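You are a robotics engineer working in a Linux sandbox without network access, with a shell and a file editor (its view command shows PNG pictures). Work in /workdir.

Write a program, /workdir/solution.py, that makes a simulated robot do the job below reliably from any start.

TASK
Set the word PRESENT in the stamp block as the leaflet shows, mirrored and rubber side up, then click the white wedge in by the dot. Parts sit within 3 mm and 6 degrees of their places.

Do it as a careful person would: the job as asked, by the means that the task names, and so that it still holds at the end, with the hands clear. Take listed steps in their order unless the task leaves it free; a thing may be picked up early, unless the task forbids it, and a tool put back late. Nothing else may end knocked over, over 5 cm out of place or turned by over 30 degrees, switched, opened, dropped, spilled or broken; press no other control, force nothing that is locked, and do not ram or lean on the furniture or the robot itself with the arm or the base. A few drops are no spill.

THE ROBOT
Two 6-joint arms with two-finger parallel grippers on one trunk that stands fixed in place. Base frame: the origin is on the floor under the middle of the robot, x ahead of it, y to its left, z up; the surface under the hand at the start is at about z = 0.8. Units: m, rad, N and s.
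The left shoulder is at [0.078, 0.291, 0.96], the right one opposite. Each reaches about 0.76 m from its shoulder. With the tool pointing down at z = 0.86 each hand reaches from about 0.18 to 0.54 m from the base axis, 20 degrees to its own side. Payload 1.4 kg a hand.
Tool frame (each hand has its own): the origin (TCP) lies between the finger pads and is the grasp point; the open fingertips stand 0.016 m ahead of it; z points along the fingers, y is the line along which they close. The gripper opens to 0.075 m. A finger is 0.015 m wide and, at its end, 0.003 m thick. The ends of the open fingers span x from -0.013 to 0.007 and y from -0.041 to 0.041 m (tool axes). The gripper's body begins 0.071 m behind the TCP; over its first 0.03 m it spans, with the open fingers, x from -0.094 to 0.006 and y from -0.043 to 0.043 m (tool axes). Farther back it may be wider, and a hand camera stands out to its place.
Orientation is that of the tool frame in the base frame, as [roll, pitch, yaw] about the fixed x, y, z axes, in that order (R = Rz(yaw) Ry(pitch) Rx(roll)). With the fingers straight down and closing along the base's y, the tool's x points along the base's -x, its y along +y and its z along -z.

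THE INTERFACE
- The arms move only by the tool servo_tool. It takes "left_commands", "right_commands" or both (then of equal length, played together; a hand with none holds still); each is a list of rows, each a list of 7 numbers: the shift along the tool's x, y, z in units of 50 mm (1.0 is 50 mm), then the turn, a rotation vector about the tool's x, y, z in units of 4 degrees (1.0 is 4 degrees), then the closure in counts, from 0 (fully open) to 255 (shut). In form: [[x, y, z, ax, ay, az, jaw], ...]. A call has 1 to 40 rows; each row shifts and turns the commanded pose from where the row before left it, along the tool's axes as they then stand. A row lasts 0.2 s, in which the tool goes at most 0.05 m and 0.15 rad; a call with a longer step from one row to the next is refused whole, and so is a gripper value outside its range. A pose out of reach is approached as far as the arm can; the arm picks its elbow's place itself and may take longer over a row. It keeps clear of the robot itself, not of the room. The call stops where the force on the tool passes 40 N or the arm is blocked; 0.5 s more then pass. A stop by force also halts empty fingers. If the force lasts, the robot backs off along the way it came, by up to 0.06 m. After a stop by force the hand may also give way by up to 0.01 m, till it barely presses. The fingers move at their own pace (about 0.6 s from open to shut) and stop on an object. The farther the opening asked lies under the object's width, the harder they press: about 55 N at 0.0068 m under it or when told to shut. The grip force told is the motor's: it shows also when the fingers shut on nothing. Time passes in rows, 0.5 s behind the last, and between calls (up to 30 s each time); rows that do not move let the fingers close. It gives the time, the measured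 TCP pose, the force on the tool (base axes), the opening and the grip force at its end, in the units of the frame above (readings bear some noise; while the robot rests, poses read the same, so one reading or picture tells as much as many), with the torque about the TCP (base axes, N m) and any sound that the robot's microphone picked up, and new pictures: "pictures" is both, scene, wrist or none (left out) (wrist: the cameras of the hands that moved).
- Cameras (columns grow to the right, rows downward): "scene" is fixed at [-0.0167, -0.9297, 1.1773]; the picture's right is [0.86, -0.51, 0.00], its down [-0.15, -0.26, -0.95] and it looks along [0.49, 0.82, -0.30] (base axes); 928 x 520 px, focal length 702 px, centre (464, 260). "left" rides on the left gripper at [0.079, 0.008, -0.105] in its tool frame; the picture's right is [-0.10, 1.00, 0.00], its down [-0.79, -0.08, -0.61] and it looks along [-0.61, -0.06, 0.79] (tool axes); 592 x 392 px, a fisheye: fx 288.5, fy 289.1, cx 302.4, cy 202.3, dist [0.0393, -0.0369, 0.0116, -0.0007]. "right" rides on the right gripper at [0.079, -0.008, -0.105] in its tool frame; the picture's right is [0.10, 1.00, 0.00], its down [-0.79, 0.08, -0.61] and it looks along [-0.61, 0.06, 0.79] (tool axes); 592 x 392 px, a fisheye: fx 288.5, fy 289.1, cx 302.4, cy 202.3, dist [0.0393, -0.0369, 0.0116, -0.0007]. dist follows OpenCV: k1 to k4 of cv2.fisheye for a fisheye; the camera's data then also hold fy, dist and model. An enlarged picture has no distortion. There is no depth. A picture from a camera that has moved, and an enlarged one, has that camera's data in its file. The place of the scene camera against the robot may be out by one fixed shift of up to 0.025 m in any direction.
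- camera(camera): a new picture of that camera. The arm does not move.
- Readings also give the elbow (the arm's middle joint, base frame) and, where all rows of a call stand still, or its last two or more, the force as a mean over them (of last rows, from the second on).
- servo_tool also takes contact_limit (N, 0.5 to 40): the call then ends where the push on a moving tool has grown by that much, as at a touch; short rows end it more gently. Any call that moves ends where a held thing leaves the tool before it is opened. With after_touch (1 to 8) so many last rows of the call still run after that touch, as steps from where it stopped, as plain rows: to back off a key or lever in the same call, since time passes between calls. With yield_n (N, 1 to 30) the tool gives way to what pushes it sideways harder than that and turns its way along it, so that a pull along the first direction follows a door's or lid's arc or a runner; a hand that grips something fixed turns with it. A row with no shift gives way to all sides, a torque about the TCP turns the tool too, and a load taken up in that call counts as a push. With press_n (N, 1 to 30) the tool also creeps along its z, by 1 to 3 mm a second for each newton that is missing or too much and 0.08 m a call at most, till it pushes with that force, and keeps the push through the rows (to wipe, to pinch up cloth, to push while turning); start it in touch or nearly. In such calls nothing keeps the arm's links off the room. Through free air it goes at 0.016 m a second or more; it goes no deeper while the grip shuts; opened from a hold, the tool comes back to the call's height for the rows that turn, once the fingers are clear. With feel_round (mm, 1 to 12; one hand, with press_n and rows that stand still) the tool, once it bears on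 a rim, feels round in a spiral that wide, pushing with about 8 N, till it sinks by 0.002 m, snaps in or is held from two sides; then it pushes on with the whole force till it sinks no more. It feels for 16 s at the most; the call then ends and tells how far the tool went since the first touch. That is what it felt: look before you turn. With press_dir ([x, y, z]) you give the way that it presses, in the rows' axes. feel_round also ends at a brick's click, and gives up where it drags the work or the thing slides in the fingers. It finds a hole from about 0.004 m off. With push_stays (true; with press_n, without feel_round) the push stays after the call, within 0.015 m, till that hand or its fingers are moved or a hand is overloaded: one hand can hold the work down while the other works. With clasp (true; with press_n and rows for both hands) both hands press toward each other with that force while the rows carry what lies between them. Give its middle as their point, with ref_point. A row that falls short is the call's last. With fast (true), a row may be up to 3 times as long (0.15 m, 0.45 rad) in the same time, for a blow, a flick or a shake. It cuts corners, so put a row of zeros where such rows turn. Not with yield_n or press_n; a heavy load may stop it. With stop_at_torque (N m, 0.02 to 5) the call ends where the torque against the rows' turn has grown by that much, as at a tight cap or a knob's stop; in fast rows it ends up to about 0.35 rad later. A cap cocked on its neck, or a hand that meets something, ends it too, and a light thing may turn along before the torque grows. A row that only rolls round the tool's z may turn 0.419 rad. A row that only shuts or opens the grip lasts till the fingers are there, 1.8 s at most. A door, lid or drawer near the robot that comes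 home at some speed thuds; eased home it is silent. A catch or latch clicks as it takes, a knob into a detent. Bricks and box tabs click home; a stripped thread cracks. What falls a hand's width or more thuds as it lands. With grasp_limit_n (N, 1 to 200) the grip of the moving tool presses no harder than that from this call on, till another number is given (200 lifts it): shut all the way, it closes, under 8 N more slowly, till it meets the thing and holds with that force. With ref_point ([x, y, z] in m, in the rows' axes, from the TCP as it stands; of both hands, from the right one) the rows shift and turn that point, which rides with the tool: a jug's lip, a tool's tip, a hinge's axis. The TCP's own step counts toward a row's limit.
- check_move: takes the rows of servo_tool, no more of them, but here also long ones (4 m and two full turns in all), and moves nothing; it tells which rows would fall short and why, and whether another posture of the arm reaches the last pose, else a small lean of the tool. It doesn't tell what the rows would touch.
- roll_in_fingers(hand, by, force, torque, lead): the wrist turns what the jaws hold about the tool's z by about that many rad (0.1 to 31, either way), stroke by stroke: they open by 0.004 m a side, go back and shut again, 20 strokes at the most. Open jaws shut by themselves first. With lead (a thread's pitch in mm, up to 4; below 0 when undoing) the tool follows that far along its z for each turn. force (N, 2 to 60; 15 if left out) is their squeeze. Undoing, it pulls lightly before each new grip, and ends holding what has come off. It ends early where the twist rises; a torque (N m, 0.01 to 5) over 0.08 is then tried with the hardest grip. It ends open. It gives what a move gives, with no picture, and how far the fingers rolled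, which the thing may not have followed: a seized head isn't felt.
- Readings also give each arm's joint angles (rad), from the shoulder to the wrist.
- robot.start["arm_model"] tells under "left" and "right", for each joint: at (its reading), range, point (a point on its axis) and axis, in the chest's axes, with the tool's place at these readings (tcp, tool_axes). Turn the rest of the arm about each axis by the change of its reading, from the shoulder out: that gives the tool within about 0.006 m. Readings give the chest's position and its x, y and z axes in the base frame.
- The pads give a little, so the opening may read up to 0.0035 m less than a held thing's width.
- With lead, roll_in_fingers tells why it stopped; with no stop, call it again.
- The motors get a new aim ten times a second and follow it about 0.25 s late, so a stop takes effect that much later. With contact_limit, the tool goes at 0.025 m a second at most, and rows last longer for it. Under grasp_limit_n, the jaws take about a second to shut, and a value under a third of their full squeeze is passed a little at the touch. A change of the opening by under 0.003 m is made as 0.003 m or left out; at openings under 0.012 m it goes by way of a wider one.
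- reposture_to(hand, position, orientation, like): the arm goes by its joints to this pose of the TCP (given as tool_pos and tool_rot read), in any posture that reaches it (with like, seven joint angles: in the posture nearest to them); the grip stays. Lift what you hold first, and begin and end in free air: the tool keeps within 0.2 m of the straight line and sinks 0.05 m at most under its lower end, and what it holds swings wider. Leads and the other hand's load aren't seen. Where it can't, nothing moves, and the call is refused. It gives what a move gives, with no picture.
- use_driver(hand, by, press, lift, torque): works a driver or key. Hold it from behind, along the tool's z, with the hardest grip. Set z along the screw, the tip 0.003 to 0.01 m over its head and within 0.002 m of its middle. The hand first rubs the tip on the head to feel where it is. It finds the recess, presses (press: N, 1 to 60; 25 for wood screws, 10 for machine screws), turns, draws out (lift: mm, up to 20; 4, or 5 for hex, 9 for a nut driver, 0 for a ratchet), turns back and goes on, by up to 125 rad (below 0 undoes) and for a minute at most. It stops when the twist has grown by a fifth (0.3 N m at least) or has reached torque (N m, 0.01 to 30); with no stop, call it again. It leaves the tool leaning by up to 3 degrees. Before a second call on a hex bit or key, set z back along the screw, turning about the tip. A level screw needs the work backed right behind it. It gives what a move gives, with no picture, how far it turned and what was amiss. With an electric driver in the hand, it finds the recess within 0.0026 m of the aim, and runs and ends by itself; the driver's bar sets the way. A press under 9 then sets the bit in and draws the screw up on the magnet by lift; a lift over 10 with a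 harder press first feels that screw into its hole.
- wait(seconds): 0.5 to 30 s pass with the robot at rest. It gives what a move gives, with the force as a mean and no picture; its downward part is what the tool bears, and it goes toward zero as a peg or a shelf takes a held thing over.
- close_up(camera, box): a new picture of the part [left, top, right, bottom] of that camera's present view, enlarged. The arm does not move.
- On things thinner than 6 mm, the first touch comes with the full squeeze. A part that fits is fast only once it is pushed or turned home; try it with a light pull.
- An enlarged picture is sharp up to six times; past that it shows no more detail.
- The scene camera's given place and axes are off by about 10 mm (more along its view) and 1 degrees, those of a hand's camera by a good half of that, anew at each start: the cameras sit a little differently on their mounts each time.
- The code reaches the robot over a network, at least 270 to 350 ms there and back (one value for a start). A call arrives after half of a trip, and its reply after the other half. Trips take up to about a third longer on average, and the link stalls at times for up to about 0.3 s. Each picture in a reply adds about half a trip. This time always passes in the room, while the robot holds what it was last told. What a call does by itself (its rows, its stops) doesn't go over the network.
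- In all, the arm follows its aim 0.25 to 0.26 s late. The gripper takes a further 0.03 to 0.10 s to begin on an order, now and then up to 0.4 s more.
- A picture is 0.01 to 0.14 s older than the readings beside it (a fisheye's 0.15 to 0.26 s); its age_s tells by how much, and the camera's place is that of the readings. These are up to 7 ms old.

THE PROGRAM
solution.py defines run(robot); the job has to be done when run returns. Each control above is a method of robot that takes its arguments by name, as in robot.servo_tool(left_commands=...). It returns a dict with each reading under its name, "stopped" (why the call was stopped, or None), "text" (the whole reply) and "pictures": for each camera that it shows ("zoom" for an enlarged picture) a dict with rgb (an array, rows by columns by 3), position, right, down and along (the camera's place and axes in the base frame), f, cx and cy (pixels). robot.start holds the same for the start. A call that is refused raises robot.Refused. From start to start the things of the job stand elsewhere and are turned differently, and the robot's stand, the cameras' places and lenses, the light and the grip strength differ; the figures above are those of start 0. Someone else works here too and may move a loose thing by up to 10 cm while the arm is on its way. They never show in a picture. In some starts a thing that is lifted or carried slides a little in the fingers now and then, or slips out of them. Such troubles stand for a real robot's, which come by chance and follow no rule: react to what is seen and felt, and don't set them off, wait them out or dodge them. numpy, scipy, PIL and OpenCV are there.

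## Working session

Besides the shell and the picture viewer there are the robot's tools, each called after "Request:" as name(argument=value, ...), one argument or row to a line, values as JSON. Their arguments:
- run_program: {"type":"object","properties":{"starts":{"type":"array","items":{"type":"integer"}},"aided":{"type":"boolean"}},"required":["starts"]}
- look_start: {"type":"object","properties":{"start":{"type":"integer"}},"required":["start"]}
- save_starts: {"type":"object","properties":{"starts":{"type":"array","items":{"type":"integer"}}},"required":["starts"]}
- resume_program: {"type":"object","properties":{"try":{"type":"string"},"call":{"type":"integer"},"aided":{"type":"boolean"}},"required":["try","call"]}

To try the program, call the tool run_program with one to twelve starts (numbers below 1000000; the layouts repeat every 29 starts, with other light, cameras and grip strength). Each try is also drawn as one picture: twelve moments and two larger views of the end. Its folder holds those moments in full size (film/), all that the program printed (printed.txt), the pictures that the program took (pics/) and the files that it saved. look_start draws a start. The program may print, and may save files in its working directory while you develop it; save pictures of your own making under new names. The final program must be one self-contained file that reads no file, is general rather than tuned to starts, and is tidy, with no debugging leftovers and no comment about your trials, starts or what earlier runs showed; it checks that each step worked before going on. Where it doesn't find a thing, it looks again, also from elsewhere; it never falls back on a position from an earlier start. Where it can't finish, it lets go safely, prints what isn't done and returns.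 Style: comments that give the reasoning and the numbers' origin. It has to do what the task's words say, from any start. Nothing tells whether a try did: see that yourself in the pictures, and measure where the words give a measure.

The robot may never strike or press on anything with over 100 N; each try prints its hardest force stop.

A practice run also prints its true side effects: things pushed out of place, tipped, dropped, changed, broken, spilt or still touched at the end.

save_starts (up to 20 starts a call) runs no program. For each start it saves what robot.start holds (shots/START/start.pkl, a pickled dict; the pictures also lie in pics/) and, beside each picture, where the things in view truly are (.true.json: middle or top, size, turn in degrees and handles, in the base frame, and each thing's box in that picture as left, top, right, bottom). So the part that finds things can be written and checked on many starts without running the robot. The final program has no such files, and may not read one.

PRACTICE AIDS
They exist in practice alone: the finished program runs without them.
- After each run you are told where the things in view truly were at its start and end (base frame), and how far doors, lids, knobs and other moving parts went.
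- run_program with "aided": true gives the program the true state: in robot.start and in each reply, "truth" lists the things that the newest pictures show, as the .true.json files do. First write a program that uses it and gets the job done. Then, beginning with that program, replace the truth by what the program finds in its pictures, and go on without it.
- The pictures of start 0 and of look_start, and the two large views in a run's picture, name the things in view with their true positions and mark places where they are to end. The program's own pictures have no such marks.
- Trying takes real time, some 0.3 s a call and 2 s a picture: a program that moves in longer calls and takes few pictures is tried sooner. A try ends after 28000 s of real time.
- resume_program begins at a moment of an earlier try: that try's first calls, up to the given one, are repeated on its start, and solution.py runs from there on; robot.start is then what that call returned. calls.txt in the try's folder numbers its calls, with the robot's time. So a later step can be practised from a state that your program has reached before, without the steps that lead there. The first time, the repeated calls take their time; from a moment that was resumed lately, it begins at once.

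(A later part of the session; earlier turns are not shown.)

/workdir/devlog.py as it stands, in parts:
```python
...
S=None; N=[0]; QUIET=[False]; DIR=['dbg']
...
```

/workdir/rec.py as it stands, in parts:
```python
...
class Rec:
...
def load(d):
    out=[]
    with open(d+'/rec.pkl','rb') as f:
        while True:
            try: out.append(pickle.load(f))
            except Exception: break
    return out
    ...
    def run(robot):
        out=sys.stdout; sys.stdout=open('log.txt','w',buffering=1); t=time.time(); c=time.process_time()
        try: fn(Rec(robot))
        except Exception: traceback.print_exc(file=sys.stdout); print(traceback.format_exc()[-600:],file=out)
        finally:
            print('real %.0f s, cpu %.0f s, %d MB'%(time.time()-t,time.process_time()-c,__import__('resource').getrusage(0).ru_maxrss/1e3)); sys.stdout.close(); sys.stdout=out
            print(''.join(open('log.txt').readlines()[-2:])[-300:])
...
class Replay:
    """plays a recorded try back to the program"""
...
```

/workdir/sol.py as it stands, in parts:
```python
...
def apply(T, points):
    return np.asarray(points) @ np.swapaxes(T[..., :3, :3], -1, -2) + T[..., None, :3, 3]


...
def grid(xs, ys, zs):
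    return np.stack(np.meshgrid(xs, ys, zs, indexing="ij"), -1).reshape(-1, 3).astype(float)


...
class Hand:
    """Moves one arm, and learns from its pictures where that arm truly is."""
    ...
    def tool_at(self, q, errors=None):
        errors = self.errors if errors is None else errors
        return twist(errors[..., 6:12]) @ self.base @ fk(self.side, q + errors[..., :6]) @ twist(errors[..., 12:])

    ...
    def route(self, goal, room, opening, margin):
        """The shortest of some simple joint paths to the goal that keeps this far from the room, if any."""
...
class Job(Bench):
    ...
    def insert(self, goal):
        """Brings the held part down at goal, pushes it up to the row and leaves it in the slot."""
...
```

```bash
cd /workdir && cp final_030.py solution.py && cat src/9_job.py
```

```text
# ---------------------------------------------------------------------------------------------
# Looking
# ---------------------------------------------------------------------------------------------

# Scores of merit(): in close-ups true poses get over 0.6 and false ones under 0.55; wide pictures
# show less, and what they suggest is always checked in a close-up before it is gripped.
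SURE, LIKELY = 0.57, 0.48
# Places from which views cover the board and the table round it.
SEARCH_PLACES = [(0.06, -0.13), (-0.1, -0.16), (0.06, 0.02), (-0.12, 0.0), (-0.1, 0.17), (0.04, 0.17), (0, -0.25),
                 (0.09, -0.06), (0.08, -0.2)]
# The middles of 41 mm tiles that cover the board and 8 cm of the table round it.
TILES = grid(np.linspace(-0.195, 0.135, 9), np.linspace(-0.29, 0.29, 15), [0])
TILES[:, 2] = ground(TILES) + 0.008


class Bench:
    """What is known of the things on the table, and the looking that keeps it true."""

    def __init__(self, robot):
        self.hands = [Hand(robot, side) for side in SIDES]
        self.hand = self.hands[0]                  # the one at work; the other waits at home
        self.word = [Part(*entry) for entry in WORD]
        self.stamps, self.wedge = self.word[:-1], self.word[-1]
        self.parts = self.word + [Part(*entry) for entry in SPARES]
        self.leaflet = None
        self.ruled_out = []                        # colours and places that proved to be no part

    def others(self, part=None):
        return [other for other in self.parts if other.pose is not None and other is not part]

    def solids(self, part=None):
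        """What may hide this part: the block, the board, the leaflet and all other parts."""
        poses = [(other, other.pose) for other in self.others(part) if not other.lost]
        if self.hand.load and self.hand.load[0] is not part:
            poses.append((self.hand.load[0], self.hand.tool @ self.hand.load[1]))
        parts = [carried(T, [other.solid])[0] for other, T in poses]
        return FIXTURE.solids + [solid(sheet_corners(self.leaflet))] + parts

    def room(self, part=None, hand=None):
        """All but this part. A lost one still counts where it was, in case it was only overlooked."""
        hand = hand or self.hand
        other = self.hands[hand is self.hands[0]]
        return Room(self.others(part), self.leaflet, hand.base, other.tool_at(other.home))

    def use(self, hand):
        if hand is not self.hand:
            self.hand.travel(self.hand.home, self.room())
            self.hand = hand

    # ----- The first look round

    def leave_start(self):
        """Brings both hands home, away from the leaflet's stand, which is as high as they are."""
        for hand in self.hands:
            hand.get_in_step()
            start = hand.reading
            x, y, z = start[:3, 3]
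            places = []
            if z < 0.95:
                # A low hand has the leaning sheet over it or before it, and steps out first.
                places = [(x, y + 0.11, z), (x - 0.1, y + 0.11, z + 0.1)] if x > 0.4 else [(x - 0.06, y, z)]
                places.append((min(x - 0.06, 0.28), places[-1][1], 1.03))
            hand.follow([ik(hand.side, pose(start[:3, :3], place)) for place in places] + [hand.home], 0.025)

    def calibrate(self, hand):
        """Finds the camera's true place on the gripper, against several backgrounds if need be."""
        mounts = []
        for shift in (None, (0, 0), (0.04, -0.08), (-0.03, -0.04), (0.04, 0)):
            if shift is None:
                picture = hand.robot.start["pictures"][hand.side]
            else:
                place = (shift[0], shift[1] * SIDES[hand.side], 0)
                hand.follow([ik(hand.side, pose(p=place) @ fk(hand.side, hand.home))])
                picture = hand.picture()
            mounts += [mount for mount in [fit_mount(picture, hand.side, hand.opening)] if mount is not None]
            if len(mounts) == 2:
                break
        if not mounts:
            raise Setback(f"the {hand.side} camera does not show the fingers clearly")
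        hand.mount = mounts[0] @ twist(untwist(inv(mounts[0]) @ mounts[-1]) / 2)

    def find_block(self, hand):
        """Looks for the block from one high place after another. Gives the view that shows it, if any."""
        s = SIDES[hand.side]
        for x, y, yaw, tilt in ((0.33, 0.12, -25, 10), (0.36, 0.08, -20, 28), (0.3, 0.03, -10, 10),
                                (0.3, 0.15, -45, 10), (0.27, 0.2, -10, 10), (0.27, 0.1, 0, 10)):
            hand.follow([ik(hand.side, pose(attitude(yaw * s, tilt), (x, y * s, 1.0)))])
            picture, hand.base = hand.picture(), np.eye(4)
            for guess in guess_block(hand.view_of(picture)):
                hand.base = inv(guess)
                view = hand.view_of(picture)
                if hand.place(view, FIXTURE.solids):
                    return view
        return None

    def survey(self):
        """Finds the cameras' places, the block and the leaflet."""
        self.leave_start()
        for hand in self.hands:
            self.calibrate(hand)
        left, right = self.hands
        views = [self.find_block(left)]
        if views[0]:                               # from its home the right hand sees the leaflet, and mostly the block
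            right.start_from(left)
            views.append(right.look(FIXTURE.solids))
        if not views[0] or not views[1].placed:
            left.follow([left.home])
            bypass = ik(right.side, pose(p=(0.02, 0.22, 0)) @ fk(right.side, right.home))    # round the leaflet
            right.follow([bypass])
            view = self.find_block(right)
            right.follow([bypass, right.home])
            if not view and not views[0]:
                raise Setback("the stamp block was not found")
            # A camera that missed the block is of little use, and a dazzled one may have mistaken it.
            if not view:
                right.start_from(left)
                right.dazzled = True
            elif not views[0] or left.dazzled:
                left.start_from(right)
                left.dazzled, views[0] = True, view
            views[1:] = [right.look(FIXTURE.solids)]
        for shift in ((0, 0.08, 0), (0.02, 0.14, 0.02), None):
            self.leaflet, match = find_leaflet(views)
            log("leaflet", self.leaflet[:2, 3], match)
            if match > 0.7 or shift is None:       # its drawings in full view give about 1.1
                break
            right.follow([ik(right.side, pose(p=shift) @ fk(right.side, right.home))])
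            views.append(right.look(FIXTURE.solids))
            right.follow([right.home])
        self.notice(views[0])

    def look_round(self):
        """Looks for all parts before any is touched, as a hand might knock one that it has overlooked."""
        # A dazzled hand will do little of the looking, so it first learns its arm's errors at the block.
        for hand in (hand for hand in self.hands if hand.dazzled):
            eyes = []
            with suppress(Setback):                # it may not reach that near
                for distance in (0.26, 0.22, 0.18, 0.18):
                    self.go_and_see(np.zeros(3), distance, seen_from=eyes, hands=[hand])
                    eyes.append(hand.look(self.solids()).eye)
        for point in ((-0.05, 0.1, BOARD_Z), (-0.05, -0.13, BOARD_Z)):
            self.go_and_see(np.array(point), 0.27)
            self.examine(self.look())
        for part in self.parts:
            if part.lost:
                self.search(part, 1)
        # Either E will do for either place; they are taken from right to left.
        first, second = (part for part in self.stamps if part.name == "E")
        if not first.lost and not second.lost and first.pose[1, 3] > second.pose[1, 3]:
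            first.pose, second.pose = second.pose, first.pose
            first.detail, second.detail = second.detail, first.detail
        return True

    # ----- Looking for parts

    def go_and_see(self, point, distance, wanted=UP, seen_from=(), part=None, hands=None):
        """Brings a camera to where it sees a point, or a part there, from about the wanted
        direction, and from elsewhere than before."""
        yaws, tilts, offs = grid(np.arange(-120, 121, 15), np.arange(-35, 21, 5), (4, 12, 20)).T
        R = attitude(yaws, tilts)
        options = []
        for hand in hands or self.hands:
            # The point is to show so many degrees above the picture's middle, where the fingers end.
            rays = (R @ hand.mount[:3, :3] @ rot(0, rad(offs)))[..., 2]
            room = self.room(hand=hand)
            for reach in distance * np.array([1, 1.2, 1.5]):
                eyes = point - reach * rays
                tools = pose(R, eyes - R @ hand.mount[:3, 3])
                q = hand.solve(tools)
                ok = np.flatnonzero(joint_room(q) > 0.06)
                ok = ok[hand.clearances(q[ok], room, FULL_OPENING).min(1, initial=1) > 0.02]
                # Seen from 20 degrees aside, a part shows its sides as well as its top.
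                cost = ((np.arccos(-rays[ok] @ wanted) - rad(20)) / rad(20)) ** 2
                for eye in seen_from:
                    cost += 4 * ramp(norm(rays[ok] - unit(point - eye), axis=1), 0.6, 0.2)
                cost += 3 * hidden(point, eyes[ok], self.solids(part) if part else [])
                cost += 8 * hidden(point, eyes[ok], [room.sheet], 0.015)
                # The block should be in the picture too, to place it by.
                block = apply(inv(tools[ok] @ hand.mount), grid([0], (-BLOCK_Y, 0, BLOCK_Y), [0]))
                slopes = block[..., :2] / block[..., 2:].clip(0.01)
                cost += 1 - ((np.abs(slopes[..., 0]) < 1.2) & (np.abs(slopes[..., 1] + 0.25) < 0.45)).mean(1)
                cost += 0.4 * norm(q[ok] - hand.joints, axis=1) + 0.7 * (hand is not self.hand)
                cost += 3 * (reach / distance - 1) + 6 * hand.dazzled + 25 * overbent(q[ok])
                options += [(c, hand, q[k]) for c, k in zip(cost, ok)]
        for _, hand, q in sorted(options, key=lambda option: option[0])[:48:4]:
            if hand.route(q, self.room(hand=hand), FULL_OPENING, 0.006):
                self.use(hand)
                hand.jaw = FULL_OPENING
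                return hand.travel(q, self.room())
        raise Setback("no camera can be brought to see that place")

    def look(self):
        """A picture by the hand at work, from which all that is known is brought up to date."""
        view = self.hand.look(self.solids())
        if view.placed:
            self.notice(view)
        return view

    def notice(self, view):
        """Marks loose stamps that are no longer where they were as lost, and looks for the lost ones."""
        for part in self.others():
            if part.lost or part.seated or not part.colour:
                continue
            solids, middle = self.solids(part), part.pose[:3, 3]
            if view.scale(middle) < 0.9 or view.sees(apply(part.pose, part.skin[::7]), solids).mean() < 0.6:
                continue
            likeness = view.likeness(sample(view.rgb, view.pixels(apply(part.pose, part.spots))), part.colour)
            if likeness[[BODY, RUBBER]].max(0).mean() < 0.06:
                log("  gone", part.name, middle)
                part.lost = True
            elif view.scale(middle) > 1.35 * part.detail:
                self.adopt([part], view, [middle])
        lost = [part for part in self.parts if part.lost and part.colour]
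        spots = colour_spots(view, {part.colour for part in lost}, self.solids()) if lost else {}
        for part in lost:
            self.adopt([part], view, spots[part.colour])

    def is_open(self, part, place, view):
        """Whether a place is neither another part's nor ruled out for this one, nor owes its colour
        in the view to a twin that stands before it."""
        others = [other for other in self.others(part) if not other.lost]
        twins = [carried(other.pose, [other.solid])[0] for other in others if other.colour == part.colour]
        if hidden(view.eye, place[None], twins, 0.003)[0]:
            return False
        taken = [other.pose[:3, 3] for other in others]
        taken += [spot for colour, spot in self.ruled_out if colour == part.colour]
        if self.hand.load:
            taken.append((self.hand.tool @ self.hand.load[1])[:3, 3])
        on_block = (np.abs(place[:2]) < (BLOCK_X, BLOCK_Y)).all()
        return all(norm(place - spot) > 0.013 for spot in taken) and (part in self.word or not on_block)

    def adopt(self, parts, view, places, least=LIKELY, radius=15):
        """Takes the best pose of any of these parts within radius (mm) of any place, if it is good enough."""
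        found = [(*locate(view, part, place, radius, self.solids(part))[0], part)
                 for part, place in product(parts, places) if self.is_open(part, place, view)]
        found = [(score, T, part) for score, T, part in found if score > least and self.is_open(part, T[:3, 3], view)]
        if found:
            score, T, part = ranked(found)[0]
            part.pose, part.detail, part.lost = T, view.scale(T[:3, 3]), False
            log("  adopt", part.name, "%.2f" % score, describe(T, part))

    def examine(self, view, least=SURE):
        """Checks in close-ups the patches of colour that might be lost parts. A pale patch may be
        the wedge, or any stamp seen from straight above."""
        colours = sorted({part.colour for part in self.parts if part.lost and part.colour}) + [None]
        for colour, places in colour_spots(view, colours, self.solids()).items():
            for place in places:
                parts = [part for part in self.parts
                         if part.lost and colour in (None, part.colour) and self.is_open(part, place, view)]
                if parts:
                    self.adopt(parts, self.hand.enlarge(view, place, 0.075), [place], least)

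    def comb(self, view, point, board_too):
        """On the table's white paper the wedge shows by faint edges alone, and only in close-ups.
        So these are taken tile by tile, from a point outward."""
        tiles = TILES[(board_too | (ground(TILES) == TABLE_Z)) & view.sees(TILES, self.solids())]
        for tile in sorted(tiles, key=lambda tile: norm(tile - point)):
            if self.wedge.lost and norm(tile - point) < 0.125:
                self.adopt([self.wedge], self.hand.enlarge(view, tile, 0.085), [tile], radius=29)

    def search(self, part, rounds):
        """Looks where the part was last, then goes on with its rounds over the board, each from
        other sides than those before. Tells whether something like the part has turned up."""
        def found_at(x, y, distance, seen_from, thorough):
            point = np.array([x, y, BOARD_Z])
            self.go_and_see(point, distance, seen_from=seen_from)
            view = self.look()
            if part.lost:
< truncated lines 270-416 >
...  return part

    def let_go(self):
        """Opens the fingers a little and draws them up."""
        hand = self.hand
        room = self.room(self.release() if hand.load else None)
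        hand.set_jaw(hand.opening + 0.012)
        hand.rise(0.035, room)

    def carry(self, T):
        hand = self.hand
        hand.travel(hand.solve(T @ inv(hand.load[1])), self.room())

    def put_down(self, T):
        hand = self.hand
        self.carry(pose(p=0.022 * UP) @ T)
        tool = T @ inv(hand.load[1])               # a slip in the fingers must not turn the hand
        self.check_load()
        part, held = hand.load
        tool = part.settled(tool @ held) @ inv(held)
        self.check_room(tool, load=hand.load)
        hand.straight(tool, free=False)
        hand.settle(tool, (0.005, 0.005, 0.002), free=False)
        self.let_go()

    def recover(self):
        """Frees the hand: what it still holds goes down where there is room."""
        hand = self.hand
        for attempt in range(6):
            try:
                if hand.load and hand.is_empty():
                    self.release().lost = True
                if not hand.load:
                    # Above the parts it is free already, and higher up it might meet the leaflet.
                    tip = apply(hand.tool, TIP[:1])[0]
                    return self.let_go() if tip[2] < ground(tip) + 0.032 else None
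                hand.rise(0.025, self.room())
                self.check_load()
                (part, held), room = hand.load, self.room()
                tips = Rotation.from_rotvec(np.outer(rad([0, 90, -90]), hand.tool[:3, 1])).as_matrix()
                faces = np.array([flattened(pose(R) @ hand.tool @ held)[:3, :3] for R in tips])
                R = (rot(2, rad(np.arange(0, 360, 15)))[:, None] @ faces).reshape(-1, 1, 3, 3)
                poses = part.settled(pose(R, free_places(room)).reshape(-1, 4, 4))
                costs = hand.strain(poses @ inv(held), room, hand.opening + 0.01) + poses[:, 2, 2] * -0.5
                return self.put_down(poses[np.argsort(costs)[3 * attempt]])
            except Setback:
                log("RECOVER")
                continue
        if hand.load:                              # no better place can be reached: straight down
            part, held = hand.load
            hand.straight(part.settled(hand.tool @ held) @ inv(held), free=False)
        self.let_go()

    # ----- The slot

    def place_of(self, part):
        """The y of a part's middle in the finished row."""
        widths = [2 * other.half[0] for other in self.word[:self.word.index(part)]]
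        return SLOT_Y - sum(widths) - part.half[0]

    def entry_of(self, part):
        """The y at which a part comes down: a little short of the row, but a stamp within the slot."""
        end = min([SLOT_Y] + [other.pose[1, 3] - other.half[0] for other in self.stamps if other.seated])
        return max(end - part.half[0] - INSERT_GAP, (end - SLOT_Y) / 2 if part.colour else -np.inf)

    def stands_in_row(self, part, T):
        """Whether the part at T stands in the slot the right way round, and at most 9 mm short, so
        that the next can push it home. Until it clicks, the wedge stands up to 3 mm high."""
        x, y, z = T[:3, 3]
        turned = min(difference(part, T, pose(goal[:3, :3], T[:3, 3])) for goal in slot_poses(part, 0))
        return (turned < 0.003 and abs(x) < 0.003 and -0.009 < y - self.place_of(part) < 0.005
                and z - part.half[2] < SLOT_Z + 0.0043)

    def seat(self, part):
        """Notes that the part is in the row, and has pushed the earlier ones along."""
        part.seated, part.lost = True, False
        short = np.clip(self.place_of(part) - part.pose[1, 3] - 0.002, 0, None)
        for other in self.stamps[:self.word.index(part) + 1]:
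            y = max(self.place_of(other) - short, -1 if other is part else other.pose[1, 3])
            other.pose = pose(rot(2, -np.pi / 2), (0, y, SLOT_Z + other.half[2]))

    def insert(self, goal):
        """Brings the held part down at goal, pushes it up to the row and leaves it in the slot."""
        hand, part = self.hand, self.hand.load[0]
        entry, place, depth = goal[1, 3], self.place_of(part), INSERT_DEPTH
        aside = np.zeros(3)

        def foot():
            return apply(hand.tool @ hand.load[1], [-part.half[2] * UP])[0]

        def move_foot(y, z, free=False):
            hand.straight(pose(goal[:3, :3], aside + (0, y, z + part.half[2])) @ inv(hand.load[1]), 0.006, free)

        def check():
            if not self.check_load():
                raise Setback(f"the {part.name} cannot be made out in the fingers")
            self.check_room(goal @ inv(hand.load[1]))

        def slide():
            aside[1] = 0
            for push in (0.004, 0.007, 0.01):
                move_foot(place + push, -depth)
                log("slid", push, "lag %.1f z %.1f" % ((place + push - foot()[1]) * 1e3, foot()[2] * 1e3), hand.reply[hand.side + "_force"])
                if foot()[1] < place + push - 0.003 or foot()[2] > -0.0025:    # it has met the row, or risen out
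                    break
            return foot()[2] < -0.004

        self.carry(pose(p=(INSERT_DEPTH + 0.024) * UP) @ goal)
        check()
        self.row_in_doubt = True
        move_foot(entry, 0.019, free=True)         # lined up while still above the row's letters
        move_foot(entry, 0.005, free=True)
        log("beside", ((foot() - (0, entry, 0)) * 1e3).round(1), hand.reply[hand.side + "_force"])
        if foot()[2] > 0.011:
            raise Setback(f"the {part.name} has come down on something")
        if part is self.wedge:
            # The slot has just 1.2 mm to spare for it, so from over the rim it first closes up the row.
            move_foot(place + 0.002, 0.004)
            log("closed", ((foot() - (0, place, 0)) * 1e3).round(1), hand.reply[hand.side + "_force"])
            entry = place - 0.0006
        # The slot's play and the foot's chamfer take in about 1.2 mm of error, and the arm scatters
        # by nearly as much. So it tries lightly, and lifts off again if the part stops on the rim.
        for attempt in range(10):
            if attempt % 3 == 0:
                check()
            move_foot(entry, -depth)
            if foot()[2] < -0.0025:
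                check()
            log("down", ((foot() - (0, entry, 0)) * 1e3).round(1), (aside * 1e3).round(1), np.degrees(untwist(hand.tool @ hand.load[1] @ inv(goal))[3:]).round(1), hand.reply[hand.side + "_force"])
            if foot()[2] >= -0.0025:
                aside[:2] = (aside - 0.35 * (foot() - (0, entry, 0)))[:2].clip(-0.0025, 0.0025)
            elif part is self.wedge or slide():
                break
            else:                                  # in some postures the arm ends its moves high
                depth = min(depth + 0.003, 0.013)
            move_foot(entry, max(foot()[2], 0) + 0.005, free=bool(part.colour))
        else:
            raise Setback(f"the {part.name} does not go into the slot")
        y = min(foot()[1], place)
        self.let_go()
        part.pose, part.detail = pose(goal[:3, :3], (0, y, SLOT_Z + part.half[2])), np.inf
        for either in self.hands:                  # a push on the block may slide the board a little
            either.covariance += 0.0015 ** 2 * SLIDE

    def check_seat(self, part, view):
        """Whether a close-up from that view shows the part standing in the row as it was put."""
        zoom, solids = self.hand.enlarge(view, part.pose[:3, 3], 0.07), self.solids(part)
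        starts = [pose(p=(0, shift, 0)) @ part.pose for shift in (0, -0.003, 0.003, -0.006, 0.006)]
        prior = firmness((0.001, 0.01, 0.0005 if part.colour else 0.003, 0.01, 0.01, 0.03))
        poses = [fit_part(zoom, part, start, lambda _: start, prior, solids) for start in starts]
        # The expected pose gets a head start. The wedge needs more, as the slot hides its foot and
        # the little that shows suits other poses nearly as well.
        found = ranked((merit(zoom, part, T, solids) + (0.02 if part.colour else 0.08), T) for T in poses)
        score, T = ranked(found + locate(zoom, part, found[0][1][:3, 3], 10, solids))[0]
        log("seat", part.name, "%.2f expected %.2f" % (score, found[0][0]), self.stands_in_row(part, T), describe(T, part), show(zoom, part, T))
        if score < SURE or not self.stands_in_row(part, T):
            return False
        part.pose = T
        return True

    def look_over(self):
        """The parts of the row that none of up to three looks at it shows in their places."""
        doubtful, views = [part for part in self.word if part.seated], []
        while doubtful and len(views) < 3:
            middle = np.array([0, np.mean([self.place_of(part) for part in doubtful]), 0])
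            self.go_and_see(middle, 0.19, seen_from=[view.eye for view in views])
            views.append(self.look())
            if views[-1].placed:
                doubtful = [part for part in doubtful if not self.check_seat(part, views[-1])]
        if doubtful and not any(view.placed for view in views):
            raise Setback("the block is no longer where it was")
        return doubtful

    # ----- The steps

    def advance(self, part):
        """Brings the part one grasp nearer to its place in the row."""
        plan = self.pick(part)
        cost, direct, T = plan.destination(self.hand.load[1], self.room())
        log("destination", "%.2f" % cost, direct, describe(T), "tilt %.0f" % tilt_of((T @ inv(self.hand.load[1]))[:3, :3]))
        if not np.isfinite(cost):
            raise Setback(f"the {part.name} sits badly in the fingers")
        if direct:
            self.insert(T)
            if self.check_seat(part, self.look()):
                self.seat(part)
                self.row_in_doubt = part is self.wedge             # the full row is looked over anyway
        else:
            self.put_down(T)

    def take_out(self, part):
        """Lays a part from the block back on the board, where all of it can be seen."""
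        part.seated = False
        self.inspect(part)
        if part.on_block:
            self.row_in_doubt = True
            self.pick(part)
            self.recover()

    def press_wedge(self):
        """Presses on the wedge with the shut fingertips until it clicks."""
        # The fingertips lie across the slot, to keep off the taller stamp beside the wedge. Leaning
        # by 15 degrees, they press with their front edge, and that stands right under the wrist.
        wedge, tip = self.wedge, np.array([0.006, 0, 0.016])
        yaws, tilts, _ = grid(np.arange(-30, 31, 10), np.arange(5, 41, 5), [0]).T
        R = attitude(yaws, tilts)
        top = np.array([0, self.place_of(wedge) - 0.001, SLOT_Z + 2 * wedge.half[2]])
        tools = pose(R, top - R @ tip)
        costs = np.array([hand.strain(tools, self.room(wedge, hand), 0.0) + 0.7 * (hand is not self.hand)
                          + np.abs(yaws) / 30 + np.abs(tilts - 15) / 15 + repeats(wedge.tried, hand, R, 12)
                          for hand in self.hands])
        if not np.isfinite(costs.min()):
            raise Setback("no hand reaches the wedge's top")
        which, best = np.unravel_index(costs.argmin(), costs.shape)
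        hand, tool = self.hands[which], tools[best]
        wedge.tried.append((hand, R[best]))
        log("press", costs.min(), hand.side, yaws[best], tilts[best])
        self.use(hand)
        hand.jaw, self.row_in_doubt = 0.0, True
        hand.travel(hand.solve(pose(p=0.028 * UP) @ tool), self.room())
        self.look()
        for _ in range(3):                         # until the tips have come down on its middle
            hand.straight(pose(p=0.012 * UP) @ tool)
            self.look()
            hand.straight(tool, 0.006, free=False)
            miss = apply(hand.tool, [tip])[0] - top
            log("landed", miss * 1e3, hand.reply[hand.side + "_force"])
            if (np.abs(miss[:2]) < (0.003, 0.002)).all():
                break
        # Push fits take up to 30 N, of which the touch gives about 4. Rocking frees a wedge that sticks.
        rocking = 2 * np.array([(0, 0, 0), (1, 0, 0), (0, -1, 0), (-1, 0, 0), (0, 1, 0), (0, 0, 0)])
        for force in (15, 26):
            if not hand.clicked:
                hand.push(tip, rocking - force * UP)
                log("pressed", force, (apply(hand.tool, [tip])[0] - top) * 1e3, hand.reply[hand.side + "_force"], hand.reply.get("heard"))
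        hand.rise(0.03, self.room(wedge))
        if not hand.clicked:
            raise Setback("the wedge did not click")

    def go_on(self):
        """Takes the next step, in the leaflet's order, and tells whether the wedge has clicked."""
        if self.clicked:
            return True
        if self.row_in_doubt:
            for part in self.look_over():
                part.seated = False
            self.row_in_doubt = False
        part = next((part for part in self.word if not part.seated), None)
        if part is None:
            self.press_wedge()
            return True
        self.inspect(part)
        # If it is amiss, it and all after it come off the block, starting at the row's open end.
        amiss = [other for other in self.word[self.word.index(part):] if other.on_block]
        if self.stands_in_row(part, part.pose):
            self.seat(part)
        elif amiss:
            self.take_out(amiss[-1])
        else:
            self.advance(part)
        return False

    def persist(self, step, patience):
        """Repeats a step until it tells that it is through. A setback counts as four steps."""
        trouble = "it did not come out right"
        while patience > 0:
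            patience -= 1
            try:
                if step():
                    return
            except (Setback, ValueError, IndexError) as setback:   # the latter from a fit with no data
                log("SETBACK", setback)
                trouble, patience = setback, patience - 3
                self.recover()
        raise Setback(trouble)


def run(robot):
    job = Job(robot)
    try:
        job.survey()
        with suppress(Setback):                    # what it misses is sought again when its turn comes
            job.persist(job.look_round, 12)
        job.persist(job.go_on, 120)
        doubts = [f"The last look is unclear on the {part.name}." for part in job.look_over()]
        print("PRESENT is set, and the wedge has clicked in.", *doubts)
    except Setback as setback:
        missing = [stamp.name for stamp in job.stamps if not stamp.seated] + ["wedge"] * (not job.clicked)
        print(f"Not done: {setback}. Not in place: {', '.join(missing) or 'nothing that is known'}.")
    try:
        if job.leaflet is not None:
            job.hand.travel(job.hand.home, job.room())
    except Setback as setback:
        print(f"The hand stays where it is: {setback}.")
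```

```bash
cd /workdir && cmp solution.py final_030.py && echo "solution == final_030" ; cat runs/032_start515/log.txt | cut -c1-220 | sed -n 1,140p
```

```text
solution == final_030
[2 4]   follow [-2. -5.  1. -1. -3.  1.] [0. 0. 0. 0. 0. 0.] True True
[4 9]   follow [ 0. -6. -3.  1. -3.  2.] [0. 0. 0. 0. 0. 0.] True True
[5 10]   follow [3. 5. 4. 0. 5. 0.] [ 0.  1. -0.  0.  0. -0.] True True
[7 12]   follow [-3. 12.  2. -2. -2. -4.] [-0.  1.  0. -0.  0. -0.] True True
[9 17]   follow [ 1.  6.  2. -3. -1. -3.] [-0. -0. -1.  0. -0. -0.] True True
[10 17]   place left  share 0.97 rough [-6.5  5.3  1.9 -0.3  2.7  9.6]
[11 17]   place right  share 0.92 rough [-4.2  3.1  8.2 -0.3 60.7 34.1]
[11 17] leaflet [-0.008 -0.487] 1.2640179671087446
[11 17]   adopt T 0.61 (-26.4 -148.2 -12.0) yaw -44 tilt 0 ERR [ 0.6 -1.2 -0. ] dyaw 2 ttilt 0
[11 17]   adopt E 0.65 (-104.4 -47.7 -12.0) yaw -130 tilt 0 ERR [ 0.6 -0.7 -0. ] dyaw -0 ttilt 0
[11 17]   adopt E 0.58 (56.4 263.5 -25.0) yaw 73 tilt 90 ERR [ 4.4  3.5 -3. ] dyaw -114 ttilt 90
[11 17]   adopt R 0.57 (-114.2 35.2 -11.5) yaw 179 tilt 3 ERR [-0.2  0.2  0.5] dyaw -1 ttilt 0
[11 17]   adopt L 0.65 (-92.0 0.1 -12.0) yaw -97 tilt 0 ERR [-0.   0.1 -0. ] dyaw -2 ttilt 0
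[11 17]   adopt A 0.60 (-89.6 190.4 -12.0) yaw -74 tilt 0 ERR [ 0.4  0.4 -0. ] dyaw 4 ttilt 0
[12 29]   follow [ 0. -3.  6. -1. -3.  3.] [-0. -1. -1.  1. -0.  0.] True True
[13 29]   place left  share 0.93  [ 1.9  2.8 -0.2 -1.9 -0.1 -1.8]
[13 29]   adopt S 0.52 (-66.5 -194.2 -12.0) yaw 107 tilt 0 ERR [ 0.5 -0.2 -0. ] dyaw 5 ttilt 0
[15 29]   adopt P 0.88 (-34.3 135.1 -12.1) yaw -97 tilt 0 ERR [ 0.7  0.1 -0.1] dyaw -0 ttilt 0
[16 29]   adopt wedge 0.69 (40.4 -156.6 -17.1) yaw -35 tilt 90 ERR [ 1.4 -0.6 -0.1] dyaw -85 ttilt 90
[17 38]   follow [ 1. -7. 14.  4. -1.  0.] [-0. -1. -2.  1.  0. -0.] True True
[18 38]   place left  share 0.94  [ 0.7 -2.3 -2.2  3.9 -5.5  1.9]
[18 38]   adopt T 0.66 (-26.5 -147.8 -12.0) yaw -43 tilt 0 ERR [ 0.5 -0.8 -0. ] dyaw 3 ttilt 0
[18 38]   adopt E 0.73 (-104.9 -47.4 -12.0) yaw -128 tilt 0 ERR [ 0.1 -0.4 -0. ] dyaw 2 ttilt 0
[18 38]   adopt S 0.57 (-66.6 -195.7 -12.0) yaw -68 tilt 0 ERR [ 0.4 -1.7 -0. ] dyaw -170 ttilt 0
[18 38]   adopt L 0.70 (-91.7 0.0 -12.0) yaw -94 tilt 0 ERR [ 0.3  0.  -0. ] dyaw 1 ttilt 0
[18 38]   adopt N 0.61 (74.9 -245.7 -19.9) yaw 92 tilt 6 ERR [ 0.9 -1.7  1.1] dyaw 175 ttilt 0
[19 45]   follow [  0.   0.  -3. -15.  -4.   3.] [-0.  1. -4.  0.  0. -0.] True True
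[20 45]   place left  share 0.87  [ 1.3 -1.4 -1.8  4.5  3.1 -1.7]
[20 45]   adopt T 0.62 (-26.7 -146.8 -12.1) yaw -47 tilt 0 ERR [ 0.3  0.2 -0.1] dyaw -1 ttilt 0
[20 45]   adopt N 0.71 (75.1 -244.3 -21.1) yaw 95 tilt 0 ERR [ 1.1 -0.3 -0.1] dyaw 178 ttilt 0
[20 45]   adopt S 0.53 (-67.3 -193.7 -12.0) yaw 99 tilt 0 ERR [-0.3  0.3 -0. ] dyaw -3 ttilt 0
[21 45] inspect T left 0.90 rival 0.77 (-27.1 -146.3 -12.0) yaw -46 tilt 0 ERR [-0.1  0.7 -0. ] dyaw 0 ttilt 0 
[21 45] plan T 0.66 left [0. 1. 0.] tilt 20 [ 0.062  0.06  30.   ]
[22 54]   follow [ -1. -12.  30. -18.   2.   2.] [-1.  1. -3.  2.  1. -1.] True True
[23 54]   place left  share 0.89  [-0.5 -1.7 -1.1  2.  -1.5  2.9]
[24 54] check T 0.87 1.4 (-26.6 -147.2 -11.6) yaw -47 tilt 1 ERR [ 0.4 -0.2  0.4] dyaw -1 ttilt 0 
[25 57]   follow [ -0.   5. -10.  11.   5.  -0.] [-0.  2. -6.  5.  1. -1.] True True
[26 59]   follow [-1. -2.  9. -3. -6.  1.] [-0.  1. -4.  3. -0. -1.] True True
[27 59]   place left  share 0.82  [-0.4 -0.3 -0.2  2.2 -0.1 -0.5]
[28 59] check T 0.69 0.3 (-26.7 -147.1 -11.6) yaw -47 tilt 1 ERR [ 0.3 -0.1  0.4] dyaw -1 ttilt 0 
[28 59]   settle [-2.   0.1 -1.7]
[29 62]   follow [ -1. -10.   8.  -3.   2.  -1.] [-0.  2. -6.  4.  1. -1.] True True
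[29 62]   settle [-0.3 -0.4  3.2]
[30 63]   follow [  1. -13.  14.  -6.  -1.  -4.] [-0.  3. -7.  4.  0. -1.] True True
[31 65] grip T 20.8 of 22.0 50.8
[32 67]   follow [  2. -11.  35. -12.  -2.  -2.] [-0.  5. -9.  5.  0. -0.] True True
[33 67]   place left  share 0.87  [ 0.3  1.3 -0.2 -0.6 -1.3 -1.5]
[34 67] load T 0.89 [0.7 0.3 0.5] -2.0 (-29.8 -145.6 14.2) yaw -46 tilt 1 ERR [0.2 0.4 0.2] dyaw -0 ttilt 0 
[34 67] destination -0.51 True (0.0 52.6 5.0) yaw -90 tilt 0 tilt 20
[35 72]   follow [-2. 11. -7.  4.  3. -3.] [ -0.   7. -11.   7.   1.   0.] True True
[36 72]   place left  share 0.84  [ 1.6  0.6 -0.6 -2.3  2.7 -0.1]
[36 72]   adopt R 0.74 (-115.2 34.0 -12.0) yaw 179 tilt 0 ERR [-1.2 -1.  -0. ] dyaw -1 ttilt 0
[37 72] load T 0.85 [-0.   0.1  0.1] -0.0 (-0.7 50.4 33.3) yaw -90 tilt 1 ERR [ 0.3 -0.6  0.3] dyaw -0 ttilt 1 
[38 76]   follow [ -0.   8. -17.  12.   1.  -1.] [ -0.   5. -10.   6.   0.   1.] True True
[39 78]   follow [  2.  -0. -11.  11.  -1.   1.] [-0.  4. -8.  4.  0.  1.] True True
[39 78] beside [0.6 0.3 8. ] [3.3, -1.3, 0.8]
[40 78]   place left  share 0.88  [ 0.5 -0.  -0.  -0.7  1.1 -0.5]
[41 78] load T 0.84 [-0.1 -0.   0. ] -3.0 (0.7 52.7 20.1) yaw -90 tilt 0 ERR [ 0.7 -0.3  1.1] dyaw -0 ttilt 1 
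[42 82]   follow [ -3.  -2.  13. -14.   0.  -4.] [-0.  4. -6.  3.  0.  0.] False True
[43 82]   place left  share 0.88  [-1.1 -0.6  0.9 -0.7  1.7  1.6]
[44 82] load T 0.70 [ 0. -0.  0.] 1.0 (0.0 53.2 3.0) yaw -90 tilt 0 ERR [ 0.  -0.8  1. ] dyaw 0 ttilt 1 
[44 82] down [ 0.   0.6 -9. ] [0. 0. 0.] [-0.  -0.   0.1] [0.9, 0.1, 0.8]
[45 85]   follow [-3.  6. -3. -2. -5.  4.] [-0.  4. -6.  3.  0.  0.] False True
[45 85] slid 0.004 lag 2.3 z -8.7 [4.0, -1.4, -1.0]
[46 86]   follow [-7.  8. -9. -0. -3. -1.] [-0.  4. -6.  3.  0.  0.] False True
[46 86] slid 0.007 lag 4.3 z -8.3 [3.7, -2.2, 0.3]
Traceback (most recent call last):
  File "/workdir/rec.py", line 52, in run
    try: fn(Rec(robot))
         ~~^^^^^^^^^^^^
  File "solution.py", line 2328, in run
    job.persist(job.go_on, 120)
    ~~~~~~~~~~~^^^^^^^^^^^^^^^^
  File "solution.py", line 2313, in persist
    if step():
       ~~~~^^
  File "solution.py", line 2304, in go_on
    self.advance(part)
    ~~~~~~~~~~~~^^^^^^
  File "solution.py", line 2228, in advance
    self.insert(T)
    ~~~~~~~~~~~^^^
  File "solution.py", line 2184, in insert
    self.let_go()
    ~~~~~~~~~~~^^
  File "solution.py", line 2051, in let_go
    hand.set_jaw(hand.opening + 0.012)
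    ~~~~~~~~~~~~^^^^^^^^^^^^^^^^^^^^^^
  File "solution.py", line 1350, in set_jaw
    self.send([self.command] * 2)
    ~~~~~~~~~^^^^^^^^^^^^^^^^^^^^
  File "solution.py", line 1240, in send
    self.read(self.robot.servo_tool(**{f"{self.side}_commands": self.rows(batch)}, **options))
              ~~~~~~~~~~~~~~~~~~~~~^^^^^^^^^^^^^^^^^^^^^^^^^^^^^^^^^^^^^^^^^^^^^^^^^^^^^^^^^^
  File "/workdir/rec.py", line 37, in g
    if NOW[1]>LIMIT[0]: raise RuntimeError('dev time limit')
                        ^^^^^^^^^^^^^^^^^^^^^^^^^^^^^^^^^^^^
RuntimeError: dev time limit
real 166 s, cpu 20 s, 365 MB
```

```bash
cd /workdir && ls -d runs/031_start515 runs/032_start515 && sed -n 26,50p runs/031_start515/calls.txt | cut -c1-200; echo ------; sed -n 26,50p runs/032_start515/calls.txt | cut -c1-200
```

```text
runs/031_start515
runs/032_start515
26 61.7 s servo_tool
27 62.1 s camera
28 62.7 s close_up
29 64.6 s servo_tool
30 65.9 s servo_tool
31 67.3 s servo_tool
32 69.3 s servo_tool
33 69.7 s camera
34 70.4 s close_up
35 75.0 s servo_tool
36 75.4 s camera
37 76.2 s close_up
38 79.2 s servo_tool
39 81.7 s servo_tool
40 82.1 s camera
41 82.9 s close_up
42 85.9 s servo_tool
43 86.3 s camera
44 87.2 s close_up
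45 90.6 s servo_tool
46 92.9 s servo_tool
47 95.0 s servo_tool
48 95.3 s camera
49 96.3 s close_up
50 99.6 s servo_tool
------
26 58.7 s servo_tool
27 59.1 s camera
28 59.9 s close_up
29 61.7 s servo_tool
30 63.0 s servo_tool
31 64.6 s servo_tool
32 66.8 s servo_tool
33 67.3 s camera
34 67.9 s close_up
35 72.1 s servo_tool
36 72.5 s camera
37 73.9 s close_up
38 76.0 s servo_tool
39 77.9 s servo_tool
40 78.3 s camera
41 79.0 s close_up
42 81.7 s servo_tool
43 82.1 s camera
44 82.7 s close_up
45 85.1 s servo_tool
46 86.4 s servo_tool
47 88.4 s servo_tool
```

```bash
cd /workdir && sed -n 225,385p src/9_job.py
```

```text
        taken = [other.pose[:3, 3] for other in others]
        taken += [spot for colour, spot in self.ruled_out if colour == part.colour]
        if self.hand.load:
            taken.append((self.hand.tool @ self.hand.load[1])[:3, 3])
        on_block = (np.abs(place[:2]) < (BLOCK_X, BLOCK_Y)).all()
        return all(norm(place - spot) > 0.013 for spot in taken) and (part in self.word or not on_block)

    def adopt(self, parts, view, places, least=LIKELY, radius=15):
        """Takes the best pose of any of these parts within radius (mm) of any place, if it is good enough."""
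        found = [(*locate(view, part, place, radius, self.solids(part))[0], part)
                 for part, place in product(parts, places) if self.is_open(part, place, view)]
        found = [(score, T, part) for score, T, part in found if score > least and self.is_open(part, T[:3, 3], view)]
        if found:
            score, T, part = ranked(found)[0]
            part.pose, part.detail, part.lost = T, view.scale(T[:3, 3]), False
            log("  adopt", part.name, "%.2f" % score, describe(T, part))

    def examine(self, view, least=SURE):
        """Checks in close-ups the patches of colour that might be lost parts. A pale patch may be
        the wedge, or any stamp seen from straight above."""
        colours = sorted({part.colour for part in self.parts if part.lost and part.colour}) + [None]
        for colour, places in colour_spots(view, colours, self.solids()).items():
            for place in places:
                parts = [part for part in self.parts
                         if part.lost and colour in (None, part.colour) and self.is_open(part, place, view)]
                if parts:
                    self.adopt(parts, self.hand.enlarge(view, place, 0.075), [place], least)

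    def comb(self, view, point, board_too):
        """On the table's white paper the wedge shows by faint edges alone, and only in close-ups.
        So these are taken tile by tile, from a point outward."""
        tiles = TILES[(board_too | (ground(TILES) == TABLE_Z)) & view.sees(TILES, self.solids())]
        for tile in sorted(tiles, key=lambda tile: norm(tile - point)):
            if self.wedge.lost and norm(tile - point) < 0.125:
                self.adopt([self.wedge], self.hand.enlarge(view, tile, 0.085), [tile], radius=29)

    def search(self, part, rounds):
        """Looks where the part was last, then goes on with its rounds over the board, each from
        other sides than those before. Tells whether something like the part has turned up."""
        def found_at(x, y, distance, seen_from, thorough):
            point = np.array([x, y, BOARD_Z])
            self.go_and_see(point, distance, seen_from=seen_from)
            view = self.look()
            if part.lost:
                self.examine(view, LIKELY if thorough else SURE)
            if part is self.wedge:
                self.comb(view, point, thorough)
            return not part.lost

        if part.pose is not None and found_at(*part.pose[:2, 3], 0.23, [], True):
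            return True
        for _ in range(rounds * len(SEARCH_PLACES)):
            done, k = divmod(len(part.sought), len(SEARCH_PLACES))
            if done > 1 and k == 0:                # it may have been ruled out wrongly, or taken for another
                self.ruled_out.clear()
                for other in self.parts:
                    other.lost = not other.seated
            try:
                distance = (0.22, 0.18, 0.28)[done % 3]
                if found_at(*SEARCH_PLACES[k], distance, part.sought[k::len(SEARCH_PLACES)], done > 0):
                    return True
            finally:
                part.sought.append((self.hand.tool @ self.hand.mount)[:3, 3])
        return False

    def inspect(self, part):
        """Finds how a part lies, in close-ups from as many sides as it takes to be sure."""
        zooms, earlier = [], []
        for _ in range(9):
            if part.lost:
                zooms, earlier = [], []
                if not self.search(part, 3):
                    raise Setback(f"the {part.name} was not found")
            before = part.pose[:3, 3]
            wanted = unit(UP + 0.8 * part.pose[:3, 2] * bool(part.colour))
            self.go_and_see(before, 0.17, wanted, [zoom.eye for zoom in zooms], part)
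            view = self.look()
            if norm(part.pose[:3, 3] - before) > 0.025:             # it has turned up elsewhere
                zooms, earlier = [], []
                continue
            zooms.append(self.hand.enlarge(view, part.pose[:3, 3], 0.075))
            solids = self.solids(part)
            found = locate(zooms[-1], part, part.pose[:3, 3], 14, solids)
            if earlier:                            # no two views agree to the millimetre, so each judges alone
                found = distinct(part, [(np.mean([locate_near(zoom, part, T, solids)[0] for zoom in zooms]), T)
                                        for _, T in found[:4] + earlier])
            (score, T), (rival, _) = found[:2]
            if any(other.seated and norm(other.pose[:3, 3] - T[:3, 3]) < 0.008 for other in self.others(part)):
                score = 0                          # that is a stamp of the row, such as its twin
            earlier = found[:3] * view.placed      # poses from an unplaced view may be a centimetre out
            log("inspect", part.name, self.hand.side, "%.2f rival %.2f" % (score, rival), describe(T, part), show(zooms[-1], part, T))
            if score > LIKELY:
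                part.pose, part.detail, part.lost = T, zooms[-1].scale(T[:3, 3]), False
            if score > SURE and (view.placed and score > rival + 0.08 or len(zooms) == 3):
                return
            # What was put on the block is hardly gone; more likely the view of it is poor.
            if score < LIKELY and not part.on_block or len(zooms) == 3:
                self.ruled_out.append((part.colour, before))
                part.lost = True
        raise Setback(f"the {part.name} could not be made out")


# ---------------------------------------------------------------------------------------------
# The job
# ---------------------------------------------------------------------------------------------

class Job(Bench):
    """Takes the parts to the slot, one after the other."""

    row_in_doubt = False                           # whether a hand may have upset it since the last look

    @property
    def clicked(self):
        return any(hand.clicked for hand in self.hands)

    # ----- Taking and putting down

    def check_place(self, part):
        """Refines a part's pose from where the hand stands, just before it is gripped."""
        hand, before = self.hand, part.pose
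        view, solids = self.look(), self.solids(part)
        shown, _ = shown_edges(view, part, before, solids)
        if len(shown) < 30 or view.sees(apply(before, part.skin), solids).mean() < 0.5:
            log("check", part.name, "hidden")
            return                                 # too little shows from here; the grip will tell
        zoom = hand.enlarge(view, before[:3, 3], 0.06)
        score, T = locate_near(zoom, part, before, solids)
        log("check", part.name, "%.2f" % score, "%.1f" % (difference(part, T, before) * 1e3), describe(T, part), show(zoom, part, T))
        if score >= LIKELY:
            part.pose, part.lost = T, False
        elif part.colour or not hand.dazzled:      # glare may wash out the white wedge
            raise Setback(f"the {part.name} is not as it was")

    def check_load(self, just_gripped=False):
        """Finds how the held part sits in the fingers now. False if the picture does not tell."""
        hand = self.hand
        part, held = hand.load
        view = self.look()
        if hand.is_empty():
            raise Setback(f"the {part.name} has slipped out")
        zoom = hand.enlarge(view, (hand.tool @ held)[:3, 3], 0.06)
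        score, now = locate_held(zoom, part, hand.tool, held, self.solids(part), just_gripped)
        log("load", part.name, "%.2f" % score, ((now - held)[:3, 3] * 1e3).round(1), (untwist(now @ inv(held))[4] * 1e3).round(), describe(hand.tool @ now, part), show(zoom, part, hand.tool @ now))
        if score > 0.45:
            hand.load = (part, now)
        return score > 0.45

    def check_room(self, tool, part=None, load=None):
        """Makes sure that the hand still fits at a pose: things may have been moved meanwhile."""
        hand = self.hand
        q = hand.solve(tool)
        opening = hand.opening if hand.load else hand.jaw
        if joint_room(q) < -0.02 or hand.clearances(q, self.room(part), opening, load).min() < -0.004:
            raise Setback("the hand no longer fits where it was to go")

    def pick(self, part):
        """Takes the part with the first grasp of the best plan for it, and gives that plan."""
        plan = Plan(self.hands, part, self.entry_of(part), [self.room(part, hand) for hand in self.hands])
        hand = plan.hand
        part.tried.append((hand, plan.tool()[:3, :3]))
        self.use(hand)
```

```bash
cd /workdir && sed -n 385,420p src/9_job.py && cp sol.py sol_032.py && cat > k1.py <<'EOF'
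import sys,os,numpy as np,io,contextlib
os.chdir('/workdir/runs/032_start515'); sys.path.insert(0,'/workdir')
import rec,devlog,sol_032 as S
devlog.S=vars(S); rec.LIMIT[0]=1e9
out=sys.stdout
old=S.Hand.travel
def travel(self,goal,room):
    if self.load:
        part,held=self.load
        for margin in (0.03,0.025,0.02,0.015,0.006):
            path=self.route(goal,room,self.opening,margin)
            print('margin',margin,'waypoints',None if path is None else [ ((self.tool_at(q)@held)[:3,3]*1e3).round().tolist() for q in path],file=out)
        path=self.route(goal,room,self.opening,0.015) or self.route(goal,room,self.opening,0.006)
        a=self.joints
        for b in path:
            for q in np.linspace(a,b,9):
                c=S.apply(self.tool_at(q)@held,S.grid((-1,1),(-1,1),(-1,1))*part.half)
                print('  mid',(c.mean(0)*1e3).round(),'lowest %.1f'%(c[:,2].min()*1e3),'q',q.round(2),file=out)
            a=b
        print('BLOCK',S.BLOCK_X,S.BLOCK_Y,S.BOARD_Z,file=out)
    return old(self,goal,room)
S.Hand.travel=travel
r=rec.Replay('.',36)
with contextlib.redirect_stdout(io.StringIO()):
    try: S.run(r)
    except BaseException as e: print('end',e,file=out)
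EOF
timeout 100 python3 k1.py
```

```text
        self.use(hand)
        hand.jaw = plan.width + SPARE_OPENING
        hand.travel(hand.solve(pose(p=plan.approach) @ plan.tool()), self.room())
        self.check_place(part)
        self.check_room(plan.tool(), part)
        hand.straight(pose(p=0.75 * plan.approach) @ plan.tool())
        hand.straight(plan.tool())
        self.check_place(part)
        hand.settle(plan.tool(), 0.002)
        hand.set_jaw(0.0)
        log("grip", part.name, "%.1f of %.1f" % (hand.opening * 1e3, plan.width * 1e3), hand.reply[hand.side + "_grip_force"])
        # The pads centre the part, and turn its faces parallel to them unless they hold it by its
        # edges. They give by up to 3.5 mm.
        held = inv(hand.tool) @ part.pose
        held[1, 3] = 0
        side = 2 * part.half[np.abs(held[1, :3]).argmax()]
        if not (side if plan.square else 2 * part.half.min()) - 0.0045 < hand.opening < plan.width + 0.002:
            raise Setback(f"the grip on the {part.name} missed")
        if plan.square or hand.opening < side + 0.001:
            held = flattened(held, np.array([0, 1, 0]))
        hand.load, part.pose = (part, held), None
        hand.rise(0.03, self.room())
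        self.check_load(just_gripped=True)
        part.tried.clear()
        return plan

    def release(self):
        """Notes that the held part now lies below the hand."""
        (part, held), self.hand.load = self.hand.load, None
        part.pose, part.detail = part.settled(flattened(self.hand.tool @ held)), 0
        return part

    def let_go(self):
        """Opens the fingers a little and draws them up."""
        hand = self.hand
        room = self.room(self.release() if hand.load else None)
margin 0.03 waypoints None
margin 0.025 waypoints [[-80.0, -126.0, 34.0], [-0.0, 53.0, 66.0], [-0.0, 53.0, 36.0]]
margin 0.02 waypoints [[23.0, 45.0, 108.0], [-0.0, 53.0, 36.0]]
margin 0.015 waypoints [[-20.0, -66.0, 44.0], [-0.0, 53.0, 36.0]]
margin 0.006 waypoints [[-0.0, 53.0, 36.0]]
  mid [ -30. -146.   14.] lowest 2.0 q [-0.71  1.12  0.56  1.14 -0.04  0.1 ]
  mid [ -27. -136.   19.] lowest 6.4 q [-0.69  1.08  0.61  1.12 -0.04  0.12]
  mid [ -24. -126.   23.] lowest 10.6 q [-0.67  1.05  0.66  1.11 -0.05  0.13]
  mid [ -22. -117.   27.] lowest 14.6 q [-0.66  1.01  0.71  1.09 -0.05  0.15]
  mid [ -21. -107.   31.] lowest 18.5 q [-0.64  0.98  0.76  1.08 -0.06  0.17]
  mid [-20. -97.  34.] lowest 22.2 q [-0.62  0.94  0.81  1.06 -0.06  0.18]
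  mid [-19. -86.  38.] lowest 25.7 q [-0.6   0.91  0.86  1.05 -0.07  0.2 ]
  mid [-19. -76.  41.] lowest 28.9 q [-0.59  0.87  0.91  1.03 -0.07  0.22]
  mid [-20. -66.  44.] lowest 32.0 q [-0.57  0.84  0.97  1.02 -0.08  0.23]
  mid [-20. -66.  44.] lowest 32.0 q [-0.57  0.84  0.97  1.02 -0.08  0.23]
  mid [-16. -48.  43.] lowest 30.4 q [-0.54  0.83  0.98  1.04 -0.11  0.36]
  mid [-13. -31.  41.] lowest 29.0 q [-0.5   0.82  0.99  1.06 -0.14  0.49]
  mid [-10. -16.  40.] lowest 27.8 q [-0.47  0.82  1.01  1.07 -0.17  0.62]
  mid [-8. -0. 39.] lowest 26.6 q [-0.44  0.81  1.02  1.09 -0.21  0.75]
  mid [-5. 14. 38.] lowest 25.7 q [-0.4   0.8   1.04  1.11 -0.24  0.88]
  mid [-3. 28. 37.] lowest 24.9 q [-0.37  0.8   1.05  1.13 -0.27  1.  ]
  mid [-2. 41. 37.] lowest 24.3 q [-0.34  0.79  1.07  1.15 -0.3   1.13]
  mid [-0. 53. 36.] lowest 24.0 q [-0.3   0.78  1.08  1.17 -0.33  1.26]
BLOCK 0.025 0.0875 -0.024
end end
```

```bash
cd /workdir/runs/031_start515/pics && ls | sed -n 20,50p | tr '\n' ' '; python3 - <<'EOF'
import cv2,glob,numpy as np,json
fs=sorted(glob.glob('*.png'))
sel=[f for f in fs if 36<=int(f[:3])<=49][:6]
print(sel)
ims=[cv2.resize(cv2.imread(f),(592,392)) for f in sel]
for im,f in zip(ims,sel): cv2.putText(im,f,(5,20),0,0.7,(0,255,255),2)
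while len(ims)<6: ims.append(np.zeros_like(ims[0]))
cv2.imwrite('/workdir/m3.png',np.vstack([np.hstack(ims[:3]),np.hstack(ims[3:])]))
for f in sel:
    try: print(f,json.load(open(f[:-4]+'.json')).get('position'))
    except Exception as e: print(f,e)
EOF
```

```text
018_zoom.png 019_zoom.json 019_zoom.png 022_left.json 022_left.png 025_left.json 025_left.png 026_zoom.json 026_zoom.png 029_left.json 029_left.png 030_zoom.json 030_zoom.png 033_left.json 033_left.png 035_zoom.json 035_zoom.png 041_left.json 041_left.png 042_zoom.json 042_zoom.png 045_left.json 045_left.png 046_zoom.json 046_zoom.png 050_left.json 050_left.png 051_zoom.json 051_zoom.png 053_left.json 053_left.png ['041_left.png', '042_zoom.png', '045_left.png', '046_zoom.png']
041_left.png [0.4056, 0.0306, 0.9422]
042_zoom.png [0.4056, 0.0306, 0.9422]
045_left.png [0.5176, 0.2377, 0.9506]
046_zoom.png [0.5176, 0.2377, 0.9506]
```

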